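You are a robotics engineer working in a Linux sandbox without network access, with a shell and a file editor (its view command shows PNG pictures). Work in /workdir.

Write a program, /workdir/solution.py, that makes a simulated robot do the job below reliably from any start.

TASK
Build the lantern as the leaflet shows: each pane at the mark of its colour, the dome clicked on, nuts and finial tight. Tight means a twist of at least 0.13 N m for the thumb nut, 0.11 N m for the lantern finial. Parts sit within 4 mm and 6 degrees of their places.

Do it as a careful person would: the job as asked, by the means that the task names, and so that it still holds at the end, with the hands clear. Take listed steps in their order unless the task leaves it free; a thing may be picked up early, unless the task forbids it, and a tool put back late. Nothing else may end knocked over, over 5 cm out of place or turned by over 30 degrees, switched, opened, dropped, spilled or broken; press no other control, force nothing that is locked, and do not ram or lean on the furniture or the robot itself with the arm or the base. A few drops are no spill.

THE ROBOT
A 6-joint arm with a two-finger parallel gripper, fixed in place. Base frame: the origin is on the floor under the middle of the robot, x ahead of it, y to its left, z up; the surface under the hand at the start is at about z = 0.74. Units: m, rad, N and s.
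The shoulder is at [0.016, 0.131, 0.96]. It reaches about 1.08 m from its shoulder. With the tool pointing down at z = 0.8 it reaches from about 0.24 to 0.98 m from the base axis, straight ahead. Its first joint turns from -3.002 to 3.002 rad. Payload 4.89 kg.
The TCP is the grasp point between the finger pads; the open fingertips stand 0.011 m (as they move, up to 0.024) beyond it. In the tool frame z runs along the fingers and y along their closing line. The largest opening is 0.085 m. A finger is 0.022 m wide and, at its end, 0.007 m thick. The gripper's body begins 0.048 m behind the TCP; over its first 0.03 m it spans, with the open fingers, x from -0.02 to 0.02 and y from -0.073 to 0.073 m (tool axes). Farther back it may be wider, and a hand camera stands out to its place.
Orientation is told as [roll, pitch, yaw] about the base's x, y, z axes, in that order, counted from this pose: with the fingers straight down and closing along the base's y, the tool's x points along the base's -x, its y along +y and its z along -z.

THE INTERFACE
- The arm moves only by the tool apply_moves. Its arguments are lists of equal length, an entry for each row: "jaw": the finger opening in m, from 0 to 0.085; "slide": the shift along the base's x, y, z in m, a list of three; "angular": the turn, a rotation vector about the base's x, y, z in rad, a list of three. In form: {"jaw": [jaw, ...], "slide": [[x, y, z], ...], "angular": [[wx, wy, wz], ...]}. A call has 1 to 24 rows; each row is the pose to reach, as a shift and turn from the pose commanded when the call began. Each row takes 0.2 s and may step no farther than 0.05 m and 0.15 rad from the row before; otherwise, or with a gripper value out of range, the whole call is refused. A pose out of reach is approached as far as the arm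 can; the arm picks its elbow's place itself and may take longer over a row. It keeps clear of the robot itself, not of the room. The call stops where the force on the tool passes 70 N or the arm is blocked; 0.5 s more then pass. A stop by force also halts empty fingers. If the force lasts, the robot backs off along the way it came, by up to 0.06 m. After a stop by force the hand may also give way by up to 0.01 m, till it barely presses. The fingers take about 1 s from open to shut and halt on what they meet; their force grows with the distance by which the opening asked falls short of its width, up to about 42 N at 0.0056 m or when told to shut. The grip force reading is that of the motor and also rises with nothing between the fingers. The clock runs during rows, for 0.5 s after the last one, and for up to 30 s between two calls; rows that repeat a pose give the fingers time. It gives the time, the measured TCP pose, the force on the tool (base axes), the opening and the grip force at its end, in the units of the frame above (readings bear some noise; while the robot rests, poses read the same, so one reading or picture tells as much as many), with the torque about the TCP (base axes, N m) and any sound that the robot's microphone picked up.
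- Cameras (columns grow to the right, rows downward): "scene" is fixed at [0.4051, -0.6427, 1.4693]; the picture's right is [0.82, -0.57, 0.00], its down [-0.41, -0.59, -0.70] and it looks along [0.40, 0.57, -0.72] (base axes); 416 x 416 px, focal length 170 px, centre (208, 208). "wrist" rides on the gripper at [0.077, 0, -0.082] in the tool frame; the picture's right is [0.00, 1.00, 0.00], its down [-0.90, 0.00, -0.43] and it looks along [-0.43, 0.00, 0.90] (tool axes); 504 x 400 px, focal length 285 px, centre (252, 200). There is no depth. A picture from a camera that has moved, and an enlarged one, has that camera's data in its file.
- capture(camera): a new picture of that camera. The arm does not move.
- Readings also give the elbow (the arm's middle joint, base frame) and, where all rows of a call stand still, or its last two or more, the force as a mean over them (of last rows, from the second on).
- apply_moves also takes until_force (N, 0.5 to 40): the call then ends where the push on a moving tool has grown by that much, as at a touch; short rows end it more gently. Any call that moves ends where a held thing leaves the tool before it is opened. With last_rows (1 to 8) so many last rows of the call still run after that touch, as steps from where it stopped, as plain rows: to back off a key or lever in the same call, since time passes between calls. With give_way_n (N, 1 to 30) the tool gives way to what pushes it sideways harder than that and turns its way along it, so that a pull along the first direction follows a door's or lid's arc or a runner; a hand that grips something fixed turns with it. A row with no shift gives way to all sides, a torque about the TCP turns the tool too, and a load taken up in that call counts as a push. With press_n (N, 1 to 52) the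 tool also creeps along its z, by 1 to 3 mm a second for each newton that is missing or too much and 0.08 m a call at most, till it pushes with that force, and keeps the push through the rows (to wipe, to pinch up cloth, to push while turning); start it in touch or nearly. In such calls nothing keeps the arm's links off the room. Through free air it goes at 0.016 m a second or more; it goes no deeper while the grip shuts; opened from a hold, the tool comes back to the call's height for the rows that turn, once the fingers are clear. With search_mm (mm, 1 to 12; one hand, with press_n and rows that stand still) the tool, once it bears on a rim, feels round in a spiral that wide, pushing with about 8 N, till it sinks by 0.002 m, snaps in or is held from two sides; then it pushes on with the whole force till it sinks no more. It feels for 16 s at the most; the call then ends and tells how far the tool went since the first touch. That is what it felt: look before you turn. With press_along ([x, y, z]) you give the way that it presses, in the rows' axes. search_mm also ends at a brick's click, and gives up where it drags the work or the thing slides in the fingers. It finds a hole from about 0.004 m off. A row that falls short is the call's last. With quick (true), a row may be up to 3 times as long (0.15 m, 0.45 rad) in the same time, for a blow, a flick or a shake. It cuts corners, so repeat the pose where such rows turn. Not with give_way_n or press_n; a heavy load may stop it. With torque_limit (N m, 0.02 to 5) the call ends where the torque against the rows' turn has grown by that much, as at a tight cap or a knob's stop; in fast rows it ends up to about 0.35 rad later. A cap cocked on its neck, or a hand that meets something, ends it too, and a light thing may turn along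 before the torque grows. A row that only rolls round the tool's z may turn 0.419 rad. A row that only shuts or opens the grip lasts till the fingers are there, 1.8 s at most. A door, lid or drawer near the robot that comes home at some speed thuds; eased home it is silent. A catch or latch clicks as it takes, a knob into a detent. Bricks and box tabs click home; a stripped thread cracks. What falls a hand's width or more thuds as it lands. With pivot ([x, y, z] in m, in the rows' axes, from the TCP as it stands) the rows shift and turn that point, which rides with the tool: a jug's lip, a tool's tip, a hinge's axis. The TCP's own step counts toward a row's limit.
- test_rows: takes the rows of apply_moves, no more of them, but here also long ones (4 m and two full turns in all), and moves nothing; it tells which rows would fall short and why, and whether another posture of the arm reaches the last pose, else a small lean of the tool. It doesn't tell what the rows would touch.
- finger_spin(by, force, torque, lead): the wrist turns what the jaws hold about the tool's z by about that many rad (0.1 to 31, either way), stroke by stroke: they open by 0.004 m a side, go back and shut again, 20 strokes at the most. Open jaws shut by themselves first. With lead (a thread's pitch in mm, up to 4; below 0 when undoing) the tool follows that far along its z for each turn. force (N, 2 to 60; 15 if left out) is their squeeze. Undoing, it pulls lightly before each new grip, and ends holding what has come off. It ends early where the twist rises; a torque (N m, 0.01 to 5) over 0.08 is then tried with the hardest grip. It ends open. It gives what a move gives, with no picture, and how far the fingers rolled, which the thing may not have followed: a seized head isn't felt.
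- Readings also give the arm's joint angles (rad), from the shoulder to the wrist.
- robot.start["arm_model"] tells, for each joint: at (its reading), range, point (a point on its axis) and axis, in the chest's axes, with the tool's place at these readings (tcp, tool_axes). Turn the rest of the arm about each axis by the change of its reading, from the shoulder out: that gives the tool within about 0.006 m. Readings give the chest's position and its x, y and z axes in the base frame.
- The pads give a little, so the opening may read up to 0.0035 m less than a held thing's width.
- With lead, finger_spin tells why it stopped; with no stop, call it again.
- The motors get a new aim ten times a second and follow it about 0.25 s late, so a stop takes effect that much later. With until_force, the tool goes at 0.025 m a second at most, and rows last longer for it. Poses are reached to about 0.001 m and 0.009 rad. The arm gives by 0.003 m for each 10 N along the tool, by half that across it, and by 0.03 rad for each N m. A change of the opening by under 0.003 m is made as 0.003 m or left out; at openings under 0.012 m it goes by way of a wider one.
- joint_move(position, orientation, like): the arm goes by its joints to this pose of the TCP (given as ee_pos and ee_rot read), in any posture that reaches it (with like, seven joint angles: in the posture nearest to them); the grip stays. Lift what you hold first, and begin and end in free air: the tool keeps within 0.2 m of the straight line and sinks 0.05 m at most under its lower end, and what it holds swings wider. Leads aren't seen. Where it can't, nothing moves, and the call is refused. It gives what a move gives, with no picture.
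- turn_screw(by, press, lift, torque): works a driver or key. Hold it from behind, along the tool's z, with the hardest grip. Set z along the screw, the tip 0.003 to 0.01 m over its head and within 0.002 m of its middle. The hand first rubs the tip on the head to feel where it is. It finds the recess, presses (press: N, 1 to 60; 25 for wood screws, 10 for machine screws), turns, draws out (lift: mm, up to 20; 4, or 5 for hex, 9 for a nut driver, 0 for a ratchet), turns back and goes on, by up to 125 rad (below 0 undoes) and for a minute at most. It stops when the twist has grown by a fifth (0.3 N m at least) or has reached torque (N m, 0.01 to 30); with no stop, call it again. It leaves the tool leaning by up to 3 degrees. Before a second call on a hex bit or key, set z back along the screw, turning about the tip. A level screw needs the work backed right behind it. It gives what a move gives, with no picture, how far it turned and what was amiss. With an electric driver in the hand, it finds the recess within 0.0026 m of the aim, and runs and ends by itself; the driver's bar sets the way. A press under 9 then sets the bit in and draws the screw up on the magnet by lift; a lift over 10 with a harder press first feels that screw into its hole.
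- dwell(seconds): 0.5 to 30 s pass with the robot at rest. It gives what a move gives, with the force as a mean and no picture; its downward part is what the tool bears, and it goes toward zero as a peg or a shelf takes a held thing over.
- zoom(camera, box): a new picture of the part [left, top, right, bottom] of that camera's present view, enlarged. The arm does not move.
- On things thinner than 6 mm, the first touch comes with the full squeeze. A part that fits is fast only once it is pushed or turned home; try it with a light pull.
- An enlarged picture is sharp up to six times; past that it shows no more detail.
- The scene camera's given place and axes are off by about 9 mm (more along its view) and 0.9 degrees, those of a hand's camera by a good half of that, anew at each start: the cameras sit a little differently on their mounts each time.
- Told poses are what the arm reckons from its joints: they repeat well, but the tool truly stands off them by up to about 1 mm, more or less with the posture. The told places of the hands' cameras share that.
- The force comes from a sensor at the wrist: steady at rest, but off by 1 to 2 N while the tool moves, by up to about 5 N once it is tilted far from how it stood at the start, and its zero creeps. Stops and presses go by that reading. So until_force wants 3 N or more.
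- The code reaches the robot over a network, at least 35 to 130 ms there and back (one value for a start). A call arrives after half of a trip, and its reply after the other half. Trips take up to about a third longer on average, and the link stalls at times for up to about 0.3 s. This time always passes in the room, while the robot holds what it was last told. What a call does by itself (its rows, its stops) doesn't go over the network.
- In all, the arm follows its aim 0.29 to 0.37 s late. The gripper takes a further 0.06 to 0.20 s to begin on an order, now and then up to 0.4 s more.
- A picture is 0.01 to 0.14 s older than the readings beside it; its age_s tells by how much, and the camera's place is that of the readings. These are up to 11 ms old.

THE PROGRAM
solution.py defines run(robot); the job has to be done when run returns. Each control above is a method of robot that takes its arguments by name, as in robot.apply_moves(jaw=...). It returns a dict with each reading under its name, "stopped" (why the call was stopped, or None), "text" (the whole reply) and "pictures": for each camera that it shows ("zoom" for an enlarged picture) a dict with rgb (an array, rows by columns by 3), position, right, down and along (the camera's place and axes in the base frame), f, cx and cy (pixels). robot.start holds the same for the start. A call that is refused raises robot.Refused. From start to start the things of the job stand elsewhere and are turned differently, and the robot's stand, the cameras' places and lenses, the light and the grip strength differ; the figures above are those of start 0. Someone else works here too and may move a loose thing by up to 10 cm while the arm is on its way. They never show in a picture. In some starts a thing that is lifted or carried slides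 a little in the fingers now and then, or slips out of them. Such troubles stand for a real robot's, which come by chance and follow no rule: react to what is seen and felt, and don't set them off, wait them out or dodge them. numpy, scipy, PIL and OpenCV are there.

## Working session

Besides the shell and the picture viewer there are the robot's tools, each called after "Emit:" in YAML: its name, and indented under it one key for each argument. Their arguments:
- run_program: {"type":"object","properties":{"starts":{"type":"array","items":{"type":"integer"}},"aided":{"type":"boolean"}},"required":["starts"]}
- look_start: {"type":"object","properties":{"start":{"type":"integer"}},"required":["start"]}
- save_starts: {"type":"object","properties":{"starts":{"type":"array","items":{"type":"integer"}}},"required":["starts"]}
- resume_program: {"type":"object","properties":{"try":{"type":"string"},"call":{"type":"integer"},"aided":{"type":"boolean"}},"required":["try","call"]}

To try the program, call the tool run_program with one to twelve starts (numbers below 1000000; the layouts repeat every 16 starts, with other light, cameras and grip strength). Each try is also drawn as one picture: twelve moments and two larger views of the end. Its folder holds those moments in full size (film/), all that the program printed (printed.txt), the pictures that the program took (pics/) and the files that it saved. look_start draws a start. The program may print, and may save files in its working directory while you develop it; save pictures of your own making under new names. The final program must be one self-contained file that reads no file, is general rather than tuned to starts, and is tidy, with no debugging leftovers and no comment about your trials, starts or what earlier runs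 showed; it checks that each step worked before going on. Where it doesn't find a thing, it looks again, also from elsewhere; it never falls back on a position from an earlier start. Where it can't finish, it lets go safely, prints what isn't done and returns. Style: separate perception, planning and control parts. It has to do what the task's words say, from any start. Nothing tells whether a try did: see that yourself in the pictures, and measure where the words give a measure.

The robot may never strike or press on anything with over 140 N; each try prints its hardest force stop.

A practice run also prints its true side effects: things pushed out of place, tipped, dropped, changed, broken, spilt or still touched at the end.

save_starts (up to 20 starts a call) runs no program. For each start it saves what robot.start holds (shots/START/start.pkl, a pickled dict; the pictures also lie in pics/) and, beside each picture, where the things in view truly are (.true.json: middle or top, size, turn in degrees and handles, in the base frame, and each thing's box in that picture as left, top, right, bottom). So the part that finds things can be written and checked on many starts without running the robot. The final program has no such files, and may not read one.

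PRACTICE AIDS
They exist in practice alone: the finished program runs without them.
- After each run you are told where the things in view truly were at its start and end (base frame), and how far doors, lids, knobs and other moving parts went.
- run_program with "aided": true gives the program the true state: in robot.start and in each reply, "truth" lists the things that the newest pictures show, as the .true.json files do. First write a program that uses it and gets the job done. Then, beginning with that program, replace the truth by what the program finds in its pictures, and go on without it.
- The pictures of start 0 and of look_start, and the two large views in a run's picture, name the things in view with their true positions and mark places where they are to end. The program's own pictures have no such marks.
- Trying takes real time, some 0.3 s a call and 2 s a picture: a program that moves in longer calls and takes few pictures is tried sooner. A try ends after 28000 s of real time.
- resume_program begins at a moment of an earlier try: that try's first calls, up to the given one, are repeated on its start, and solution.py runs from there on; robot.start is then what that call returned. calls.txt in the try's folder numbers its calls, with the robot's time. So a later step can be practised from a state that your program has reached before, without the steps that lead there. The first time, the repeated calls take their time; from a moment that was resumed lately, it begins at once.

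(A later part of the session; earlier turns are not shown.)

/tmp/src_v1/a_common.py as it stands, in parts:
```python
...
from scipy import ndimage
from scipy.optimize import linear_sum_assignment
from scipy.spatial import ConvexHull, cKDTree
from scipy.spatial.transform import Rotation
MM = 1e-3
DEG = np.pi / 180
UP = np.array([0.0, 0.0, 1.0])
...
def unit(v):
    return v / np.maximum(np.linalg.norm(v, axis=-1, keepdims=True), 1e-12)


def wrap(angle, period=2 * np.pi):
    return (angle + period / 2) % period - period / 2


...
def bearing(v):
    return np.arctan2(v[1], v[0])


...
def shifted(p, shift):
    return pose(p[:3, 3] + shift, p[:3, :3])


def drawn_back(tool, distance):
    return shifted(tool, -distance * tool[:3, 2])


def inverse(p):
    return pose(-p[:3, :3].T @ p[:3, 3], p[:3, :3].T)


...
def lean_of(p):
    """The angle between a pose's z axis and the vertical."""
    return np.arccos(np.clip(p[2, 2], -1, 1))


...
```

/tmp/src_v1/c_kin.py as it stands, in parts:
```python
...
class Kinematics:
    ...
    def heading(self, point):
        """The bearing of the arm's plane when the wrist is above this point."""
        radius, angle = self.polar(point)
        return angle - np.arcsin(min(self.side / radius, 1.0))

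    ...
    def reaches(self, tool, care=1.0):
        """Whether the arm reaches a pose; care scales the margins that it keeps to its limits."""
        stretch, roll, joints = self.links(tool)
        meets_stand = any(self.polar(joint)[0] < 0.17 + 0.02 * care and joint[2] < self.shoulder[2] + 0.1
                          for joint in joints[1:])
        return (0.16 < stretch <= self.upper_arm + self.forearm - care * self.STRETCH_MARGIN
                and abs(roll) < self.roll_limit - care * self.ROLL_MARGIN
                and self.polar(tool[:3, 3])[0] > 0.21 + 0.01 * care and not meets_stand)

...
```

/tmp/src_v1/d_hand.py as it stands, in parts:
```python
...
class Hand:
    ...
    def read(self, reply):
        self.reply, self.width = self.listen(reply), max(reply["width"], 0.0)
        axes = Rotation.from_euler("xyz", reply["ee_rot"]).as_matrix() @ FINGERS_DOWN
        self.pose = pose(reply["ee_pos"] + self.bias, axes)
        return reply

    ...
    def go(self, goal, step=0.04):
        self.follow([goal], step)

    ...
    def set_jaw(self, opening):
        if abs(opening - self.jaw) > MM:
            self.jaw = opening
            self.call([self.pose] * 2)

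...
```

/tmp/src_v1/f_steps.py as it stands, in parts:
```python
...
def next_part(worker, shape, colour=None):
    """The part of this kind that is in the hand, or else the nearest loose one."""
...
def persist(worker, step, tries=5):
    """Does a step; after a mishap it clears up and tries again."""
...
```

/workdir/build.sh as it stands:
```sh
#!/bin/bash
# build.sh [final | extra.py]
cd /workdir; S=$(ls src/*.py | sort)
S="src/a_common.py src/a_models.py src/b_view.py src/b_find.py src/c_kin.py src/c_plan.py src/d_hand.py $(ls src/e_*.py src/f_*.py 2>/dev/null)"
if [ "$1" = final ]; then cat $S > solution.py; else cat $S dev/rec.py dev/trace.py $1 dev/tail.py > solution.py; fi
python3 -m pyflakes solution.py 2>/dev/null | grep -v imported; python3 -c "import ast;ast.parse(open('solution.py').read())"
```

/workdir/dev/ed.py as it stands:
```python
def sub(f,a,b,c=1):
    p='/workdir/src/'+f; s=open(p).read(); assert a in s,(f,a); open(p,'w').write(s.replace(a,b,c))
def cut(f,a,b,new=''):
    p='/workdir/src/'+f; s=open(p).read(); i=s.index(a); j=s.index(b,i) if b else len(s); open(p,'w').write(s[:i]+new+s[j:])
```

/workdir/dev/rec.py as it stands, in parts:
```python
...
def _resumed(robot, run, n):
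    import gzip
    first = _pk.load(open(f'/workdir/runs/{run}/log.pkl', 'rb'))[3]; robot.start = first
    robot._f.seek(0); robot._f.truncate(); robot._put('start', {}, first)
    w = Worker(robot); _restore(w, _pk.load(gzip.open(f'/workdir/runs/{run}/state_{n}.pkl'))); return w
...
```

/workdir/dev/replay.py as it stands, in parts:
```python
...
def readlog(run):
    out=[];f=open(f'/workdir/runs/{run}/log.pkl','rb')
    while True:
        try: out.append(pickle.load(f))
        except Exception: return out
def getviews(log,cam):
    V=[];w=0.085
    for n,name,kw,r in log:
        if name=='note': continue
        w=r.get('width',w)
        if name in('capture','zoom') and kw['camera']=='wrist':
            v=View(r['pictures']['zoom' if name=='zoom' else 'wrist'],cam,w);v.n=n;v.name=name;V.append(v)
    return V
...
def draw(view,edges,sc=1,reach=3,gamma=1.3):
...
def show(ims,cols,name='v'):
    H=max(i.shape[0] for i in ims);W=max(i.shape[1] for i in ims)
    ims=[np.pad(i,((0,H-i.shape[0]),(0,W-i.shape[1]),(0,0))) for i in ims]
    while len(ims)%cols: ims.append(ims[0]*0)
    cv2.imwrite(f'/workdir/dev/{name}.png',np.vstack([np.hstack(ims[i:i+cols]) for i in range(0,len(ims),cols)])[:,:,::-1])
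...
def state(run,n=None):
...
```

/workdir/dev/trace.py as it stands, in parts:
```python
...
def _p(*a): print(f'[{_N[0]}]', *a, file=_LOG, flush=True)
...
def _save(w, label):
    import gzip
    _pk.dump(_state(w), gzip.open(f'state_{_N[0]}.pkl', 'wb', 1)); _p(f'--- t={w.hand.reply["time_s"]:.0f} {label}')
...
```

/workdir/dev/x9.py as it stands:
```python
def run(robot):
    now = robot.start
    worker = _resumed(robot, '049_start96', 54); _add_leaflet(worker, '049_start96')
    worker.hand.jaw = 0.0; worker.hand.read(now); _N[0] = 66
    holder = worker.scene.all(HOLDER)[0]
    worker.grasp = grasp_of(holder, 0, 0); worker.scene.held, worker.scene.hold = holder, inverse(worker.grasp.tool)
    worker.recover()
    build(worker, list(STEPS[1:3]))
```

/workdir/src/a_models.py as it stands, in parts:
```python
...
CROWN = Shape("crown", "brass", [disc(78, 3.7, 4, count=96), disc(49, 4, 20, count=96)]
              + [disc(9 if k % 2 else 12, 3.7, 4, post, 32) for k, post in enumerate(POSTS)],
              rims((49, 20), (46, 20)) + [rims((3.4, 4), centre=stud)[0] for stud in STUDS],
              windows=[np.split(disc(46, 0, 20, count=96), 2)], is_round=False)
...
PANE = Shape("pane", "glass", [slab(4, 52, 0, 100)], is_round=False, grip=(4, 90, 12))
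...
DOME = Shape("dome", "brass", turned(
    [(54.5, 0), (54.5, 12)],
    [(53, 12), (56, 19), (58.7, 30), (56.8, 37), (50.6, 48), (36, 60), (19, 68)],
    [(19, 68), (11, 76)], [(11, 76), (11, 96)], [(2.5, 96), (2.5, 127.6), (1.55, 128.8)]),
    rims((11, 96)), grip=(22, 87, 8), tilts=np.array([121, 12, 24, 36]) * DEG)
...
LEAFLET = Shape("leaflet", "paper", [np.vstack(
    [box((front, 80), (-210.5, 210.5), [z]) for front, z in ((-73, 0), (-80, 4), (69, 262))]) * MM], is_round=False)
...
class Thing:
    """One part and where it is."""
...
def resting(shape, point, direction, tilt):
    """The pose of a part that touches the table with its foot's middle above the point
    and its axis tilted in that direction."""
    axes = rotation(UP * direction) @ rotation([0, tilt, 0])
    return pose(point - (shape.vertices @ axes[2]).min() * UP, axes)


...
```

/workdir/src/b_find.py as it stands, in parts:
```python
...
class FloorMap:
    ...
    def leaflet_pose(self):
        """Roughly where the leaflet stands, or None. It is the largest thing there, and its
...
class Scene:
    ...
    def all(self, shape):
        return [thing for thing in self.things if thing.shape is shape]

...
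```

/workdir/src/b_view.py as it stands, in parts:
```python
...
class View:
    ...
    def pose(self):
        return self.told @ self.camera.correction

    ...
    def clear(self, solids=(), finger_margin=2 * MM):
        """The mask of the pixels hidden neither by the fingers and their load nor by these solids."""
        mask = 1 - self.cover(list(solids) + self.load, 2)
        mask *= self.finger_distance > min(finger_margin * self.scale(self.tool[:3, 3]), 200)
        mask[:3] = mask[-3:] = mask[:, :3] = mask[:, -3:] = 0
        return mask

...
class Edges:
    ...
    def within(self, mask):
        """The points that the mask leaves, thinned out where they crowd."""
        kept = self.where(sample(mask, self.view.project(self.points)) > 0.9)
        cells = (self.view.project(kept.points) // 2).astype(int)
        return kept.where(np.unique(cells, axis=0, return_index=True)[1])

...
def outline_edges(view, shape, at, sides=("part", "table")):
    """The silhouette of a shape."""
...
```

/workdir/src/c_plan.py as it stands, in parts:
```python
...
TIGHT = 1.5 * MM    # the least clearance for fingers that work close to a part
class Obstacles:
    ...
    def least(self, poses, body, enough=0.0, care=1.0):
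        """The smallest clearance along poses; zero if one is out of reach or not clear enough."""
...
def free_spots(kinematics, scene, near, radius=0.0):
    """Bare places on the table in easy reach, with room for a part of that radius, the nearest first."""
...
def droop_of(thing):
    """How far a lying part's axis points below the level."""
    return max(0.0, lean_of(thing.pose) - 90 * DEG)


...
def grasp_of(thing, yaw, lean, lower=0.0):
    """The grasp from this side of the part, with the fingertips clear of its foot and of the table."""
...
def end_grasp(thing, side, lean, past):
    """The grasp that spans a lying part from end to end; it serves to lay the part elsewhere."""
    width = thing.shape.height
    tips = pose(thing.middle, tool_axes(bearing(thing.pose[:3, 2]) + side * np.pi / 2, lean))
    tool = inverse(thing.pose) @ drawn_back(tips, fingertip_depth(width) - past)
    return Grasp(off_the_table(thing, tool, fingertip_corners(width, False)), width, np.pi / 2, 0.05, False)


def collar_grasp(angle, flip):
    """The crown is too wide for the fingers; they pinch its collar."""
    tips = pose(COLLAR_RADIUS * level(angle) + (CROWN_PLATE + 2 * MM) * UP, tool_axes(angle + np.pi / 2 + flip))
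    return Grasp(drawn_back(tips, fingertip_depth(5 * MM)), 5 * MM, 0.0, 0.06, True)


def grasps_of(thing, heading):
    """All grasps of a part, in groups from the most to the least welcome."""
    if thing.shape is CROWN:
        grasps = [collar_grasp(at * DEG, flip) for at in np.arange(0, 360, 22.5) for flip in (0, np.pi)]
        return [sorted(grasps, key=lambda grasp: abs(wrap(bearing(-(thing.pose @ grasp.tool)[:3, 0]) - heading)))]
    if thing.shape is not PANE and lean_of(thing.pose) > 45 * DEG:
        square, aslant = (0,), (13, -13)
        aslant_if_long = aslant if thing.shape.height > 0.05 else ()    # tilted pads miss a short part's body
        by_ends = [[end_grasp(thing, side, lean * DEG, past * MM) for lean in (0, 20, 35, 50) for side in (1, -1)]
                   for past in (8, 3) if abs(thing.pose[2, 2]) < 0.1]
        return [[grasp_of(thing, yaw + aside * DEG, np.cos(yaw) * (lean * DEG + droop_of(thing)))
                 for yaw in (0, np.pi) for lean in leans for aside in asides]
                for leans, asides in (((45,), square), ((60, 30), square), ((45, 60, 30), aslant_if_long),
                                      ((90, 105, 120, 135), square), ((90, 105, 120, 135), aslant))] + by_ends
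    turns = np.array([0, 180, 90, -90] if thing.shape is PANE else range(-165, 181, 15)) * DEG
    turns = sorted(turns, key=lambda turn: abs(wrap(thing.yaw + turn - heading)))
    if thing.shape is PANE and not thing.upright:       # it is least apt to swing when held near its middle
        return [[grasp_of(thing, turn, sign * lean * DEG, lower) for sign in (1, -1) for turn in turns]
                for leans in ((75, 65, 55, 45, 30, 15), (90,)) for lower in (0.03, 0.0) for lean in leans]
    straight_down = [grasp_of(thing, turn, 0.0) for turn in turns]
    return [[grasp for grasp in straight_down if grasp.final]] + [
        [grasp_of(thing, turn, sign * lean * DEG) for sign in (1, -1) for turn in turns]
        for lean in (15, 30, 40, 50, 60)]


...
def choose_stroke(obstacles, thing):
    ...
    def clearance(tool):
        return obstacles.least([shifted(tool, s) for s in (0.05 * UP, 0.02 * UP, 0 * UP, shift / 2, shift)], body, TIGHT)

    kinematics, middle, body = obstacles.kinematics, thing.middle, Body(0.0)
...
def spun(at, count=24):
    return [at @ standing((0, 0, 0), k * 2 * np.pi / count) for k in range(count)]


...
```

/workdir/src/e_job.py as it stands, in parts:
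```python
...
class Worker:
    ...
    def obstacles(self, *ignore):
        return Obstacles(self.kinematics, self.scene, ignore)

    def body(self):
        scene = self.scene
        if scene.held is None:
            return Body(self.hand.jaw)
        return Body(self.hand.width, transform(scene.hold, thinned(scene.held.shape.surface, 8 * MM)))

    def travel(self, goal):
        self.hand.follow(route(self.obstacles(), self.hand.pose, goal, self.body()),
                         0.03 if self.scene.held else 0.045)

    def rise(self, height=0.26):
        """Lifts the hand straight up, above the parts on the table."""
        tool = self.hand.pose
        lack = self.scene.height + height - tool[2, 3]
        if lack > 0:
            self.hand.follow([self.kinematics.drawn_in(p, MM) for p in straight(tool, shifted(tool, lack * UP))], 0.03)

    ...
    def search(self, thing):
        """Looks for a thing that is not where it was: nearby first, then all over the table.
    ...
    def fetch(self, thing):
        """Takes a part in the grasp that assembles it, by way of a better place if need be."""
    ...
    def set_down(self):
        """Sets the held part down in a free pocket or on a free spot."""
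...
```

```bash
cd /workdir/dev && cat > t_d.py <<'EOF'
from replay import *
run='055_start120';log=readlog(run);cam,sc=state(run,507);V={v.n:v for v in getviews(log,cam)}
dome=sc.all(DOME)[0];ims=[]
for n in sorted(V):
    if n>=496 and n<=512:
        v=V[n];ims.append(draw(v,[outline_edges(v,DOME,dome.pose).within(v.clear())],1));print(n)
show(ims[-6:],3)
for n,name,kw,r in log:
    if 507<n<515: print(n,name,r.get('ee_pos'),r.get('ee_rot'),r.get('ft_force'),r.get('ft_torque'),r.get('stopped'))
EOF
python3 t_d.py
```

```text
497
499
501
503
505
507
510
508 apply_moves [0.7534, -0.1447, 1.0195] [-0.003, -0.543, -1.577] [-1.1, -0.7, -2.1] [-0.05, -0.17, 0.07] None
509 apply_moves [0.7987, -0.292, 0.8515] [0.002, -0.009, -0.208] [0.2, -0.1, -0.2] [0.05, 0.05, 0.01] None
510 zoom None None None None None
511 apply_moves [0.7984, -0.2911, 0.8397] [-0.002, 0.007, -0.2] [1.4, -0.7, -0.2] [0.07, 0.13, 0.05] None
512 apply_moves [0.7977, -0.2919, 0.8396] [0.0, -0.002, -0.201] [0.4, 0.1, -0.6] [0.02, 0.08, 0.03] None
513 apply_moves [0.7989, -0.2918, 0.7865] [0.0, 0.0, -0.192] [0.1, -0.6, -0.5] [0.12, 0.04, -0.02] stopped in row 16: the force on the tool changed by as much as was asked; the commanded pose now lies on the row's line, as far along as the tool got
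514 apply_moves [0.799, -0.2921, 1.0012] [0.0, 0.0, -0.192] [0.2, -0.4, -0.7] [0.09, 0.05, -0.01] None
```

View /workdir/dev/v.png

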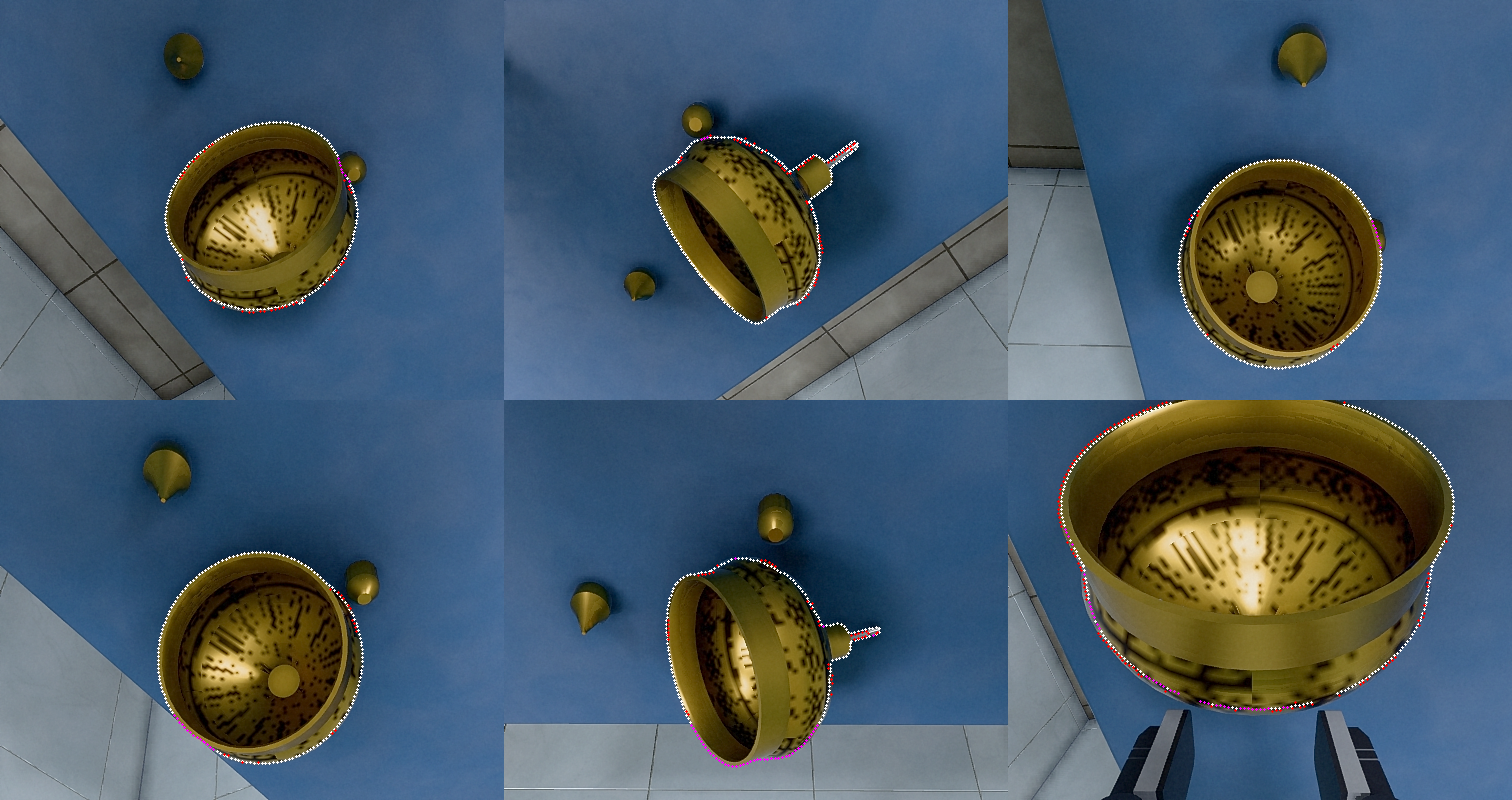

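```bash
cd /workdir/dev && python3 - <<'EOF'
from ed import *
s=open('../src/c_plan.py').read()
a=s.index('def grasps_of(thing, heading):'); b=s.index('    turns = np.array([0, 180, 90, -90]')
new='''def grasps_of_lying(thing):
    """Groups of grasps of a round part on its side: first those that stand it up, then those that
    serve to lay it elsewhere. The dome's bulge leaves no room for the latter."""
    def group(leans, asides=(0,)):
        return [grasp_of(thing, yaw + aside * DEG, np.cos(yaw) * (lean * DEG + droop_of(thing)))
                for yaw in (0, np.pi) for lean in leans for aside in asides]

    aslant, steep = (13, -13), (90, 105, 120, 135)
    groups = [group((45,)), group((60, 30))]
    if thing.shape.height > 0.05:       # tilted pads miss the body of a short part
        groups.append(group((45, 60, 30), aslant))
    if thing.shape is not DOME:
        groups += [group(steep), group(steep, aslant)]
    if abs(thing.pose[2, 2]) < 0.1:
        groups += [[end_grasp(thing, side, lean * DEG, past * MM) for lean in (0, 20, 35, 50) for side in (1, -1)]
                   for past in (8, 3)]
    return groups


def grasps_of(thing, heading):
    """All grasps of a part, in groups from the most to the least welcome."""
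    if thing.shape is CROWN:
        grasps = [collar_grasp(at * DEG, flip) for at in np.arange(0, 360, 22.5) for flip in (0, np.pi)]
        return [sorted(grasps, key=lambda grasp: abs(wrap(bearing(-(thing.pose @ grasp.tool)[:3, 0]) - heading)))]
    if thing.shape is not PANE and lean_of(thing.pose) > 45 * DEG:
        return grasps_of_lying(thing)
'''
open('../src/c_plan.py','w').write(s[:a]+new+s[b:])
EOF
cd .. && cat > dev/x12.py <<'EOF'
def _true_near(th):
    key = {'candle': 'short candle'}.get(th.shape.name, th.shape.name)
    c = [t for t in _T.get('now', []) if t['name'].endswith(key)]
    return [(t['centre'], t['tilt']) for t in sorted(c, key=lambda t: np.linalg.norm(t['centre'] - th.middle))[:1]]
def run(robot):
    now = robot.start
    w = _resumed(robot, '052_start120', 475); w.hand.read(now); sc = w.scene; t = sc.held
    spots = free_spots(w.kinematics, sc, np.array([0.55, 0, 0.74]), 0.09); done = False
    for spot in spots[:6]:
        for turn in (0.8, -0.8, 1.5, -1.5, 0.2):
            at = resting(DOME, spot + 0.008 * UP, w.kinematics.heading(spot) + np.pi + turn, 88 * DEG)
            at = shifted(at, 0.03 * UP)
            for tgt in spun(at, 8):
                tool = tgt @ inverse(sc.hold)
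                if abs(tool[2, 1]) < 0.3 and w.obstacles().least([tool, shifted(tool, 0.1 * UP)], w.body(), 0.004):
                    done = True; break
            if done: break
        if done: break
    _p('spot', spot, done)
    w.travel(tool); w.hand.set_jaw(0.05); w.hand.go(drawn_back(w.hand.pose, 0.07)); w.hand.go(shifted(w.hand.pose, 0.1 * UP)); w.hand.set_jaw(0.0)
    sc.held = None; t.pose = pose(spot); t.seat = None; _save(w, 'laid')
    w.search(t)
    _p('  DROPPED', t, t.middle, 'lean', round(lean_of(t.pose) / DEG), _true_near(t)); _save(w, 'again')
    def again(w):
        u = t if t in w.scene.things else next_part(w, DOME); w.fetch(u); _p('  TRUEHELD', _true_near(u)); w.set_down(); w.rise()
    persist(w, again, 4); _p('RECOVERED')
EOF
./build.sh dev/x12.py
```

```text
(no output)
```

Emit:
resume_program:
  try: "052_start120"
  call: 475
  aided: true

```text
start 120: the program ran to its end; ended at 852 s after 0 calls; force stops 0; side effects: lantern dome is still touched; picture: runs/056_start120/film.png
truly, at the start (base frame, m): lantern cage middle [0.734, 0.321, 0.807], turned -88.0 degrees; lantern pane middle [0.514, 0.372, 0.798], turned -15.0 degrees; candle holder middle [0.879, 0.294, 0.774], turned 83.0 degrees; short candle middle [0.609, 0.219, 0.769], turned -4.0 degrees; lantern crown middle [0.715, 0.069, 0.75], turned -33.0 degrees; lantern bead middle [0.947, 0.153, 0.752], turned 123.0 degrees; thumb nut middle [0.518, -0.077, 0.751], turned 27.0 degrees; thumb nut middle [0.679, -0.105, 0.751], turned 69.0 degrees; thumb nut middle [0.627, -0.103, 0.751], turned 104.0 degrees; thumb nut middle [0.775, -0.192, 0.751], turned 120.0 degrees; lantern dome middle [0.959, 0.02, 0.804], turned -83.0 degrees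; lantern finial middle [0.925, -0.084, 0.752], turned 32.0 degrees
truly, at the end (base frame, m): lantern cage middle [0.734, 0.321, 0.807], turned -88.0 degrees; candle holder middle [0.482, 0.155, 0.774], turned 85.0 degrees; short candle middle [0.507, 0.04, 0.769], turned 70.0 degrees; lantern crown middle [0.715, 0.069, 0.75], turned -33.0 degrees; lantern bead middle [1.121, 0.141, 0.752], turned 112.0 degrees; thumb nut middle [0.679, -0.105, 0.751], turned 69.0 degrees; thumb nut middle [0.775, -0.192, 0.751], turned 120.0 degrees; lantern dome middle [0.806, -0.065, 0.819], turned -97.0 degrees; lantern finial middle [0.648, -0.273, 0.758], turned -50.0 degrees
exception
```

```bash
cd /workdir && cat runs/056_*/trace.txt | cut -c1-200
```

```text
[475] Traceback (most recent call last):
  File "solution.py", line 2806, in run
  File "solution.py", line 2796, in run
UnboundLocalError: cannot access local variable 'spot' where it is not associated with a value
```

```bash
cd /workdir && sed -i 's/np.array(\[0.55, 0, 0.74\]), 0.09)/np.array([0.55, 0, 0.74]), 0.055)/' dev/x12.py && ./build.sh dev/x12.py
```

```text
(no output)
```

Emit:
resume_program:
  try: "052_start120"
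  call: 475
  aided: true

```text
start 120: the program ran to its end; ended at 860 s after 2 calls; force stops 0; side effects: lantern dome is still touched; picture: runs/057_start120/film.png
truly, at the start (base frame, m): lantern cage middle [0.734, 0.321, 0.807], turned -88.0 degrees; lantern pane middle [0.514, 0.372, 0.798], turned -15.0 degrees; candle holder middle [0.879, 0.294, 0.774], turned 83.0 degrees; short candle middle [0.609, 0.219, 0.769], turned -4.0 degrees; lantern crown middle [0.715, 0.069, 0.75], turned -33.0 degrees; lantern bead middle [0.947, 0.153, 0.752], turned 123.0 degrees; thumb nut middle [0.518, -0.077, 0.751], turned 27.0 degrees; thumb nut middle [0.679, -0.105, 0.751], turned 69.0 degrees; thumb nut middle [0.627, -0.103, 0.751], turned 104.0 degrees; thumb nut middle [0.775, -0.192, 0.751], turned 120.0 degrees; lantern dome middle [0.959, 0.02, 0.804], turned -83.0 degrees; lantern finial middle [0.925, -0.084, 0.752], turned 32.0 degrees
truly, at the end (base frame, m): lantern cage middle [0.734, 0.321, 0.807], turned -88.0 degrees; candle holder middle [0.482, 0.155, 0.774], turned 85.0 degrees; short candle middle [0.507, 0.04, 0.769], turned 70.0 degrees; lantern crown middle [0.715, 0.069, 0.75], turned -33.0 degrees; lantern dome middle [0.518, -0.202, 0.886], turned 101.0 degrees; lantern finial middle [0.648, -0.273, 0.758], turned -50.0 degrees
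exception
```

```bash
cd /workdir && cat runs/057_*/trace.txt | cut -c1-200
```

```text
[475] spot [ 0.5767 -0.1882  0.7402] True
[477] TROUBLE the arm stopped short (None)
[477] Traceback (most recent call last):
  File "solution.py", line 2806, in run
  File "solution.py", line 2797, in run
  File "solution.py", line 1975, in travel
  File "solution.py", line 1890, in follow
<run_path>.Trouble: the arm stopped short (None)
```

```bash
cd /workdir/dev && python3 - <<'EOF'
from replay import *
log=readlog('057_start120')
for n,name,kw,r in log[1:]:
    print(n,name,len(kw.get('jaw',[])),kw.get('slide',[0])[-1],r['text'][:900])
EOF
```

```text
476 apply_moves 24 [-0.2808887258865844, -0.13719786422181343, 0.030000000000000027] time_s: 857.9
ee_pos: [0.5256, -0.202, 0.8883]
ee_rot: [0.586, 1.248, -2.328]
ft_force: [0.8, -5.2, 0.7]
ft_torque: [0.24, 0.54, 0.73]
width: 0.0218
gripper_force: 38.8
joint angles: [-1.211, 0.67, 0.0, 2.559, 3.749, 0.311, 1.929]
elbow: [0.1591, -0.2451, 1.2931]
joints allow a turn about the tool's z of: [1.047, -4.887]
chest position: [-0.0001, -0.0001, 0.9601]
chest axes: [[1.0, 0.0, 0.0], [0.0, 1.0, 0.0], [0.0, 0.0, 1.0]]
477 apply_moves 8 [-0.050073576619695526, -0.007415584138011855, -0.049187719366585614] time_s: 860.1
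ee_pos: [0.4798, -0.2094, 0.8881]
ee_rot: [-1.347, 1.34, 1.99]
ft_force: [1.0, -6.6, 0.7]
ft_torque: [0.04, 0.56, 0.97]
width: 0.0218
gripper_force: 39.3
joint angles: [-1.393, 0.51, 0.0, 2.667, 2.775, 0.054, 1.393]
elbow: [0.1039, -0.2031, 1.3308]
out of reach, approached as far as the arm can: row 4 (row 4: the arm can't take that pose from this posture; short by 0.004 m and 0.035 rad)
joints allow a turn about the tool's z of: [1.745, -4.538]
chest position: [-0.0001, -0.0001, 0.9601]
chest axes: [[1.0, 0.0, -0.0001], [0.0, 1.0, 0.0], [0.0001, 0.0, 1.0]]
```

```bash
cd /workdir/dev && python3 - <<'EOF'
from ed import *
sub('c_kin.py','''        return (0.16 < stretch <= self.upper_arm + self.forearm - care * self.STRETCH_MARGIN
                and abs(roll) < self.roll_limit - care * self.ROLL_MARGIN
''','''        is_singular = abs(tool[:3, 2] @ unit(joints[2] - joints[1])) > 0.95
        return (0.16 < stretch <= self.upper_arm + self.forearm - care * self.STRETCH_MARGIN
                and abs(roll) < self.roll_limit - care * self.ROLL_MARGIN and not is_singular
''')
EOF
cd .. && ./build.sh dev/x12.py
```

```text
(no output)
```

Emit:
resume_program:
  try: "052_start120"
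  call: 475
  aided: true

```text
start 120: the program ran to its end; ended at 982 s after 65 calls; force stops 0; side effects: none; picture: runs/058_start120/film.png
truly, at the start (base frame, m): lantern cage middle [0.734, 0.321, 0.807], turned -88.0 degrees; lantern pane middle [0.514, 0.372, 0.798], turned -15.0 degrees; candle holder middle [0.879, 0.294, 0.774], turned 83.0 degrees; short candle middle [0.609, 0.219, 0.769], turned -4.0 degrees; lantern crown middle [0.715, 0.069, 0.75], turned -33.0 degrees; lantern bead middle [0.947, 0.153, 0.752], turned 123.0 degrees; thumb nut middle [0.518, -0.077, 0.751], turned 27.0 degrees; thumb nut middle [0.679, -0.105, 0.751], turned 69.0 degrees; thumb nut middle [0.627, -0.103, 0.751], turned 104.0 degrees; thumb nut middle [0.775, -0.192, 0.751], turned 120.0 degrees; lantern dome middle [0.959, 0.02, 0.804], turned -83.0 degrees; lantern finial middle [0.925, -0.084, 0.752], turned 32.0 degrees
truly, at the end (base frame, m): lantern cage middle [0.734, 0.321, 0.807], turned -88.0 degrees; lantern pane middle [0.569, 0.581, 0.798], turned -15.0 degrees; lantern pane middle [0.551, 0.512, 0.798], turned -15.0 degrees; lantern pane middle [0.532, 0.442, 0.798], turned -15.0 degrees; lantern pane middle [0.514, 0.372, 0.798], turned -15.0 degrees; candle holder middle [0.482, 0.155, 0.774], turned 85.0 degrees; short candle middle [0.506, 0.041, 0.769], turned 70.0 degrees; lantern crown middle [0.715, 0.069, 0.75], turned -33.0 degrees; lantern dome middle [0.427, 0.259, 0.804], turned 87.0 degrees; lantern finial middle [0.648, -0.273, 0.758], turned -50.0 degrees; pane holder middle [0.542, 0.477, 0.755], turned -105.0 degrees
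```

```bash
cd /workdir && cat runs/058_*/trace.txt | cut -c1-200
```

```text
[475] spot [ 0.5767 -0.1882  0.7402] True
[480] --- t=864 laid
[480]   SEARCH dome
[501]   found dome [0.576 0.049 0.808] upright False
[501]   DROPPED dome [0.601  0.0003 0.7751] lean 121 [([0.6, 0.001, 0.775], 121)]
[501] --- t=908 again
[501] --- t=908 []
[501]   grasp dome [0.576 0.049 0.808] lean 76 w 22
[504]   refit dome [-0.1 -1.5  0. ] r[0. 0. 0.] 0.64 138
[510]   hold dome [ 0.2 -0.3  0.4] r[ 0.  -0.2  0. ] 0.66 171 w22.1
[510]      true-held [ 2.5 -0.7  1.9] tilt 121 yaw 6.5
[514]   hold dome [ 0.  -0.1  0.2] r[-0.   0.2  0. ] 0.75 190 w22.1
[514]      true-held [0.  1.1 1.7] tilt 1 yaw -3.1
[518]   lower 0.9 [ 0.1 -4.9  5.5]
[520]   grasp dome [0.429 0.258 0.74 ] lean 0 w 22
[523]   refit dome [-0.2  1.2  0. ] r[0. 0. 0.] 0.87 246
[530]   hold dome [-0.1 -0.4  0. ] r[-0.  -0.3  0. ] 0.82 226 w22.1
[530]      true-held [0.9 0.8 0.6] tilt 0 yaw -3.3
[531]   TRUEHELD [([0.428, 0.259, 0.819], 0)]
[533]   hold dome [0.2 0.  0.1] r[0.  0.1 0. ] 0.77 218 w22.1
[533]      true-held [0.9 1.2 1.4] tilt 1 yaw -3.3
[537]   lower 1.3 [-0.1 -0.1 -2.3]
[540] RECOVERED
[540] END
```

```bash
cd /workdir && cat dev/pj.sh dev/psim.py; ./build.sh dev/x9.py
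```

```text
#!/bin/bash
# pj.sh a b mode : two parallel planning sims
export OMP_NUM_THREADS=1 OPENBLAS_NUM_THREADS=1; m=$(( ($1+$2)/2 ))
python3 psim.py $1 $m $3 > psim_a.txt 2>&1 & python3 psim.py $m $2 $3 > psim_b.txt 2>&1; wait
cat psim_a.txt psim_b.txt | grep -c " ok "; cat psim_a.txt psim_b.txt | grep -E "FAIL|TROUBLE|reach|Error" | cut -c1-210
# planning-only simulation with perfect perception: psim.py seed0 seed1 [mode]
import os
os.environ['SRC']='a_common.py a_models.py b_view.py b_find.py c_kin.py c_plan.py d_hand.py e_job.py f_steps.py'
from replay import *
import copy
BASE={}
for d in sorted(glob.glob('/workdir/runs/0[23]*')):
    s=int(d.split('start')[1]);fs=sorted(glob.glob(d+'/state_*.pkl'),key=lambda f:int(f.split('_')[-1][:-4]))
    if len(fs)>3 and fs[0].endswith('state_0.pkl'): BASE[s%16]=(os.path.basename(d),int(fs[1].split('_')[-1][:-4]))
class R:
    class Refused(Exception): pass
LOG=[];rng=None
def call(self,rows,**o):
    for p in rows:
        if np.linalg.norm(p[:3,3]-self.pose[:3,3])>0.0501 or np.linalg.norm(rotation_vector(p[:3,:3]@self.pose[:3,:3].T))>0.1501: raise Exception('row too long')
        if W.kinematics.spare_reach(p)<-4*MM or abs(W.kinematics.links(p)[1])>W.kinematics.roll_limit: LOG.append('out of reach')
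        self.pose=p
    self.width=self.jaw if self.jaw else getattr(self,'gw',0.0);self.n=getattr(self,'n',0)+1
    if self.jaw: self.gw=0.0
Hand.call=call
Hand.look=lambda s,p=None: type('V',(),{'tool':s.pose})()
def push(s,f): s.catch='snap'
Hand.press=push
Hand.spin=lambda s,w,t:(37,True)
def refit(s,t,views,radius=0.012):
    if not t.seat: s.move(t,shifted(t.pose,rng.normal(0,0.5*MM,3)*[1,1,0]))
    return True
Scene.refit=refit;Scene.shows=lambda s,t,v:True
Worker.check_hold=lambda s,lifted=True:None
def lower(s,target,rise,force=4): s.hand.settle(target@inverse(s.scene.hold));return 0.0
Worker.lower=lower
_close=Worker.close_on
def close_on(s,t,g):
    s.hand.settle(t.pose@g.tool);s.hand.gw=g.width;s.hand.set_jaw(0.0)
    if not g.final: LOG.append(f'{t.shape.name[:6]}{g.lean/DEG:.0f}')
Worker.close_on=close_on
_ti=Trouble.__init__
def ti(s,*a): LOG.append(f'TROUBLE({a[0]})');_ti(s,*a)
Trouble.__init__=ti
def fits(sc,K,t,to,gap):
    fam=sc.family(t);pts=np.vstack([transform(to@inverse(t.pose)@f.pose,f.shape.surface) for f in fam])
    return Obstacles(K,sc,fam).distance(pts)>gap and sc.floor.at(sc.floor.inside,pts).min()>0.02
def trial(seed,mode):
    global W,rng
    rng=np.random.default_rng(seed);LOG.clear();lay=sorted(BASE)[seed%len(BASE)];run,n=BASE[lay]
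    R.start=pickle.load(open(f'/workdir/runs/{run}/log.pkl','rb'))[3]
    W=Worker(R);cam,sc=state(run,n);W.scene=sc;K=W.kinematics;W.hand.jaw=0
    for k in ('walls','leaflet','top','inside','covered'): sc.floor.__dict__.pop(k,None)
    roots=[t for t in sc.things if t.seat is None]
    if mode>=2:
        for t in roots:
            for _ in range(10):
                turn=rng.uniform(-.25,.25) if t.shape is RACK else rng.uniform(-np.pi,np.pi)
                c=pose(t.middle);to=shifted(c@standing((0,0,0),turn)@inverse(c)@t.pose,rng.normal(0,0.012,3)*[1,1,0])
                if fits(sc,K,t,to,0.03): sc.move(t,to);break
    moved=''
    if mode>=1:
        t=[t for t in roots if t.shape not in (CAGE,RACK)][rng.integers(len(roots)-3)]
        for _ in range(20):
            c=pose(t.middle);to=shifted(c@standing((0,0,0),rng.uniform(-.5,.5))@inverse(c)@t.pose,rng.uniform(.04,.1)*level(rng.uniform(0,7)))
            if fits(sc,K,t,to,0.012): sc.move(t,to);moved=t.shape.name;break
    steps=list(STEPS);t0=time.process_time()
    try: build(W,steps);res='ok'
    except Exception as e: res=f'FAIL {steps[0][0]}: {e!r}'
    short=[]
    for l in LOG:
        if l not in short[-2:]: short.append(l)
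    print(seed,'L',lay,res,'| moved',moved,'|',len(sc.things),W.hand.n,f'{time.process_time()-t0:.0f}s',' '.join(short)[:230],flush=True)
    return W
if __name__=='__main__':
    print(BASE)
    for seed in range(int(sys.argv[1]),int(sys.argv[2])): trial(seed,int(sys.argv[3]))
```

Emit:
resume_program:
  try: "049_start96"
  call: 66
  aided: true

```text
start 96: the program ran to its end; ended at 360 s after 135 calls; force stops 0; side effects: none; picture: runs/059_start96/film.png
truly, at the start (base frame, m): lantern cage middle [0.722, 0.36, 0.807], turned -88.0 degrees; lantern pane middle [0.506, 0.696, 0.798], turned 11.0 degrees; lantern pane middle [0.52, 0.626, 0.798], turned 11.0 degrees; lantern pane middle [0.533, 0.555, 0.798], turned 11.0 degrees; lantern pane middle [0.547, 0.484, 0.798], turned 11.0 degrees; lantern pane middle [0.78, 0.747, 0.798], turned 21.0 degrees; lantern pane middle [0.806, 0.68, 0.798], turned 21.0 degrees; lantern pane middle [0.833, 0.613, 0.798], turned 21.0 degrees; lantern pane middle [0.859, 0.546, 0.798], turned 21.0 degrees; candle holder middle [0.892, 0.349, 0.774], turned 17.0 degrees; short candle middle [0.875, 0.405, 0.769], turned -165.0 degrees; lantern crown middle [0.452, 0.228, 0.75], turned 19.0 degrees; lantern bead middle [0.633, -0.043, 0.752], turned -38.0 degrees; thumb nut middle [0.564, 0.049, 0.751], turned 30.0 degrees; thumb nut middle [0.606, -0.144, 0.751], turned -13.0 degrees; thumb nut middle [0.733, -0.006, 0.751], turned 25.0 degrees
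truly, at the end (base frame, m): lantern cage middle [0.722, 0.36, 0.807], turned -88.0 degrees; lantern pane middle [0.506, 0.696, 0.798], turned 11.0 degrees; lantern pane middle [0.52, 0.626, 0.798], turned 11.0 degrees; lantern pane middle [0.533, 0.555, 0.798], turned 11.0 degrees; lantern pane middle [0.547, 0.484, 0.798], turned 11.0 degrees; lantern pane middle [0.78, 0.747, 0.798], turned 21.0 degrees; lantern pane middle [0.806, 0.68, 0.798], turned 21.0 degrees; lantern pane middle [0.833, 0.613, 0.798], turned 21.0 degrees; lantern pane middle [0.859, 0.546, 0.798], turned 21.0 degrees; candle holder middle [0.722, 0.36, 0.794], turned -35.0 degrees; short candle middle [0.721, 0.361, 0.839], turned -129.0 degrees; lantern crown middle [0.452, 0.228, 0.75], turned 19.0 degrees; lantern bead middle [0.633, -0.043, 0.752], turned -38.0 degrees; thumb nut middle [0.564, 0.049, 0.751], turned 30.0 degrees; thumb nut middle [0.733, -0.006, 0.751], turned 25.0 degrees; lantern dome middle [0.733, 0.107, 0.804], turned -123.0 degrees
```

```bash
cd /workdir && cat runs/059_*/trace.txt | cut -c1-200
```

```text
[69]   refit candle holder [-0.6 -0.6  0. ] r[0. 0. 0.] 0.04 18
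[69]   shows candle holder False
[71]   refit candle holder [6.9 0.5 0. ] r[0. 0. 0.] 0.03 13
[71]   shows candle holder False
[71]   SEARCH candle holder
[78]   STRAYS ['candle', 'candle holder']
[82]   found candle holder [0.875 0.377 0.756] upright False
[82] --- t=151 [(1, 'candle holder')]
[82]   grasp candle holder [0.875 0.377 0.756] lean 60 w 32
[85]   refit candle holder [0.4 1.  0. ] r[ 0.  0. -0.] 0.70 213
[91]   hold candle holder [-0.  -1.1  0.2] r[-0.  -0.2  0. ] 0.59 182 w30.7
[91]      true-held [ 2.3 -0.2  2.2] tilt 91 yaw 19.6
[95]   hold candle holder [-0.4  0.1  2. ] r[-0.  -0.3 -0. ] 0.96 293 w30.4
[95]      true-held [ 0.8 -0.5  0.3] tilt 1 yaw 6.6
[99]   lower 0.7 [ 0.7 -0.8  3.5]
[101]   grasp candle holder [0.624 0.205 0.74 ] lean 0 w 32
[104]   refit candle holder [-0.5 -0.3  0. ] r[0. 0. 0.] 0.96 436
[111]   hold candle holder [-0.3 -0.5  0.1] r[-0.  0.  0.] 0.91 483 w30.4
[111]      true-held [0.4 0.3 0.3] tilt 0 yaw -37.3
[114]   refit cage [0.7 0.1 0. ] r[0.  0.  0.1] 0.87 214
[116]   hold candle holder [-0.2  0.   0.2] r[-0. -0.  0.] 0.89 472 w30.4
[116]      true-held [ 0.4 -0.4  0.7] tilt 0 yaw -37.3
[120]   lower 0.1 [ 0.  -0.8  1.2]
[123]   refit candle holder [0.1 0.3 0. ] r[0. 0. 0.] 0.95 471
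[123]   shows candle holder True
[123] --- t=220 [(2, 'candle')]
[123]   grasp candle [0.413 0.421 0.75 ] lean 45 w 20
[123]   grasp candle [0.413 0.421 0.75 ] lean 45 w 20
[123]   grasp candle [0.413 0.421 0.75 ] lean 45 w 20
[123]   grasp candle [0.413 0.421 0.75 ] lean 45 w 20
[123]   grasp candle [0.413 0.421 0.75 ] lean 45 w 20
[123]   grasp candle [0.413 0.421 0.75 ] lean 45 w 20
[123]   grasp candle [0.413 0.421 0.75 ] lean 45 w 20
[123]   grasp candle [0.413 0.421 0.75 ] lean 45 w 20
[123]   grasp candle [0.941 0.437 0.75 ] lean 120 w 20
[126]   refit candle [ 0.8 -0.7  0. ] r[0. 0. 0.] 1.00 136
[132]   hold candle [ 0.1 -1.7 -0. ] r[ 0.   0.1 -0. ] 0.66 182 w20.5
[132]      true-held [ 0.8 -1.1  1. ] tilt 90 yaw 14.0
[133]   grasp candle [0.413 0.421 0.75 ] lean 45 w 20
[133]   grasp candle [0.413 0.421 0.75 ] lean 45 w 20
[133]   grasp candle [0.413 0.421 0.75 ] lean 45 w 20
[133]   grasp candle [0.413 0.421 0.75 ] lean 45 w 20
[136]   hold candle [-0.1 -0.1  0.5] r[ 0.   0.1 -0. ] 0.68 187 w20.5
[136]      true-held [ 0.2 -0.2  0.8] tilt 90 yaw -15.9
[140]   lower 0.5 [-2.3  1.3  1.6]
[142]   grasp candle [0.413 0.421 0.75 ] lean 45 w 20
[145]   refit candle [ 0.3 -0.4  0. ] r[ 0.   0.  -2.1] 0.99 199
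[150]   hold candle [ 0.4 -0.5  0.2] r[ 0.  -0.4  0. ] 0.86 192 w19.8
[150]      true-held [0.4 0.4 1.6] tilt 90 yaw -39.2
[153]   hold candle [-2.5 -0.6 -2.5] r[ 0.  0. -0.] 0.48 95 w20.5
[153]      true-held [-6.  -0.3  6.7] tilt 20 yaw 27.7
[157]   lower 1.7 [ 0.3 -0.8  3.1]
[159]   grasp candle [0.413 0.421 0.74 ] lean 0 w 20
[162]   refit candle [ 9.1  5.7 10.2] r[ 114.9   22.9 -114.9] 1.00 130
[162]   grasp candle [0.423 0.427 0.75 ] lean 45 w 20
[165]   refit candle [-2.2 -0.2  0. ] r[-0.  0. -0.] 0.99 204
[170]   hold candle [-0.4 -0.4  0.1] r[ 0.  -0.1  0. ] 0.84 182 w19.8
[170]      true-held [1.  0.4 1. ] tilt 90 yaw 22.7
[174]   hold candle [-0.1  0.   0.2] r[ 0.  -0.2  0. ] 0.86 189 w19.8
[174]      true-held [-0.1 -0.6  0.5] tilt 0 yaw 33.8
[178]   lower 0.3 [-0.5 -0.6  3.4]
[180]   grasp candle [0.413 0.421 0.74 ] lean 0 w 20
[183]   refit candle [ 1.1 -0.   0. ] r[0. 0. 0.] 0.94 237
[188]   hold candle [ 0.8 -0.7  0. ] r[-0.   0.2 -0. ] 0.71 210 w19.8
[188]      true-held [ 0.4 -0.1  0.3] tilt 1 yaw -26.6
[191]   refit cage [-0.3 -0.1  0. ] r[ 0.  0. -0.] 0.83 265
[193]   hold candle [0.1 0.  0. ] r[-0.   0.1  0. ] 0.75 220 w19.8
[193]      true-held [ 0.9 -0.2 -0.4] tilt 1 yaw -25.9
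[197]   lower 0.1 [-0.2  0.   0.9]
[200]   refit candle [-0.3  1.1  0. ] r[0. 0. 0.] 1.00 212
[200]   shows candle True
[201] END
```

```bash
cd /workdir/dev && python3 - <<'EOF'
s=open('psim.py').read()
s=s.replace("    roots=[t for t in sc.things if t.seat is None]\n","    roots=[t for t in sc.things if t.seat is None and t.shape is not LEAFLET]\n    if not sc.all(LEAFLET): sc.things.append(Thing(LEAFLET,sc.floor.leaflet_pose()))\n")
open('psim.py','w').write(s)
EOF
time ./pj.sh 0 96 2; head -5 psim_a.txt | cut -c1-250
```

```text
96
{0: ('030_start32', 68), 1: ('036_start65', 55), 3: ('023_start19', 75), 10: ('023_start26', 56), 11: ('023_start27', 66), 5: ('036_start69', 53), 7: ('036_start71', 53), 8: ('036_start72', 47), 9: ('030_start41', 64), 13: ('030_start45', 72), 15: ('
0 L 0 ok | moved thumb nut | 27 251 4s candle15 pane30
1 L 1 ok | moved thumb nut | 27 225 4s pane15 pane40 finial45
2 L 3 ok | moved thumb nut | 27 244 4s pane15 pane30 thumb 15 finial45
3 L 5 ok | moved crown | 27 215 3s pane15 finial45
real	3m13.026s
user	6m19.307s
sys	0m0.738s
```

```bash
cd /workdir && ./build.sh final; python3 -m pyflakes solution.py; awk 'length>120{print FILENAME": "FNR": "length}' solution.py; python3 - <<'EOF'
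import ast,re
s=open('/workdir/solution.py').read();t=ast.parse(s)
names=[n.name for n in ast.walk(t) if isinstance(n,(ast.FunctionDef,ast.ClassDef))]
for n in t.body:
    if isinstance(n,ast.Assign):
        names+=[x.id for x in ast.walk(n.targets[0]) if isinstance(x,ast.Name)]
for n in names:
    if len(re.findall(r'\b'+n+r'\b',s))<2: print('unused',n)
EOF
grep -n "#" solution.py | grep -v "====\|-----" | wc -l; wc solution.py
```

```text
solution.py: 1771: 121
unused __str__
56
  2672  14846 123648 solution.py
python3.13: No module named pyflakes
```

```bash
cd /workdir && cat > dev/lint.py <<'EOF'
import ast,re,symtable,builtins,dis,types
s=open('/workdir/solution.py').read();t=ast.parse(s)
ns={};exec(compile(s,'s','exec'),ns)
def walk(c):
    for i in dis.get_instructions(c):
        if i.opname in('LOAD_GLOBAL',) and i.argval not in ns and not hasattr(builtins,i.argval): print('undefined',i.argval,c.co_name)
    for k in c.co_consts:
        if isinstance(k,types.CodeType): walk(k)
walk(compile(s,'s','exec'))
for n in ns:
    if not n.startswith('__') and len(re.findall(r'\b'+n+r'\b',s))<2: print('unused',n)
for f in ast.walk(t):
    if isinstance(f,ast.FunctionDef):
        if len(re.findall(r'\b'+f.name+r'\b',s))<2 and not f.name.startswith('__'): print('unused fn',f.name)
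        st={x.id for x in ast.walk(f) if isinstance(x,ast.Name) and isinstance(x.ctx,ast.Store)}|{a.arg for a in f.args.args}
        ld={x.id for x in ast.walk(f) if isinstance(x,ast.Name) and isinstance(x.ctx,ast.Load)}
        for v in st-ld-{'_','self'}: print('unused local',f.name,v)
defs={f.name for f in ast.walk(t) if isinstance(f,ast.FunctionDef)}|{x.attr for x in ast.walk(t) if isinstance(x,ast.Attribute) and isinstance(x.ctx,ast.Store)}|{x.target.id for x in ast.walk(t) if isinstance(x,ast.AnnAssign)}|{x.id for c in ast.walk(t) if isinstance(c,ast.ClassDef) for a in c.body if isinstance(a,ast.Assign) for x in ast.walk(a.targets[0]) if isinstance(x,ast.Name)}
for x in ast.walk(t):
    if isinstance(x,ast.Attribute) and isinstance(x.value,ast.Name) and x.value.id in('self','scene','hand','worker','thing','view','grasp','kinematics','obstacles','floor','table','shape','fit') and x.attr not in defs: print('attr?',x.value.id,x.attr,x.lineno)
for k,l in enumerate(s.split('\n')):
    if len(l)>120: print('long',k+1,l[:60])
EOF
python3 dev/lint.py; grep -n "#" solution.py | grep -v "====\|-----" | sed 's/.*#/#/' 
```

```text
unused linear_sum_assignment
long 1771         return obstacles.least([shifted(tool, s) for s in (0
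# Geometry
# Models of the parts and of the hand
# lines along which its surface folds
# pairs of rims between which the background shows
# solids that show in its outline but give way to a touch
# in mm: width, height of the pads' hold, how far the tips go past it
# of its axis, when it has tipped over
# The cage: side k faces k * 45 degrees; a post stands between each two sides,
# and every other post has a stud.
# radius, half sizes
# The sides of the crown's plate mirror the table, so its top face alone is modelled.
# the room that a rack's panes may take
# The leaflet is an A3 sheet that leans back by 60 degrees on its stand.
# what carries it: a rack or the cage
# The hand camera's nominal place in the tool frame; its axes are right, down, along.
# Perception
# the solids of a held part
# 0 for red, 1 for yellow
# in the base frame
# outward, in the picture
# what is expected inside and outside the edge, if that is known
# whether the inside may mirror the outside
# from this scale on, a picture shows creases and reflections
# of the model's visible edge points, those that the pictures bear out
# and their number
# A stud's thread is full of edges; its grey colour tells its outline from them.
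# of two parts that touch, one may show only once the other is known
# it may rest otherwise
# the thing in the hand
# and its pose in the tool frame
# the posts hide its edges
# Planning
# how far the forearm's end may stand below its joint
# the least clearance for fingers that work close to a part
# fingers that lean more than this to a part's axis cannot stand it up
# the tool's pose in the part's frame
# between the fingers and the part's axis
# the length of the last, straight stretch
# whether the part can be assembled with it
# whether it spans a pane's width
# tilted pads miss the body of a short part
# it is least apt to swing when held near its middle
# Control
# of the arm, for each newton along the fingers
# between the tool's told place and its camera's
# the last sound of the dome's catch: "snap" shut or "pop" open
# how far below its place a part is lowered if it meets nothing
# a nut that comes tight in fewer radians is cocked on its thread
# how the held part was taken
# and what carried it before
# the things that were slid over the table
# seen edge on, a pane tells little
# the thread has taken it
# The job
# the sides of the leaflet's two steps
# how far a nut slips over the tip of its stud before it is turned
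```

```bash
cd /workdir/dev && python3 - <<'EOF'
from ed import *
sub('a_common.py','from scipy.optimize import linear_sum_assignment\n','')
sub('c_plan.py','''        return obstacles.least([shifted(tool, s) for s in (0.05 * UP, 0.02 * UP, 0 * UP, shift / 2, shift)], body, TIGHT)
''','''        way = [shifted(tool, offset) for offset in (0.05 * UP, 0.02 * UP, 0 * UP, shift / 2, shift)]
        return obstacles.least(way, body, TIGHT)
''')
EOF
cd .. && ./build.sh final && python3 dev/lint.py; ./build.sh
```

```text
(no output)
```

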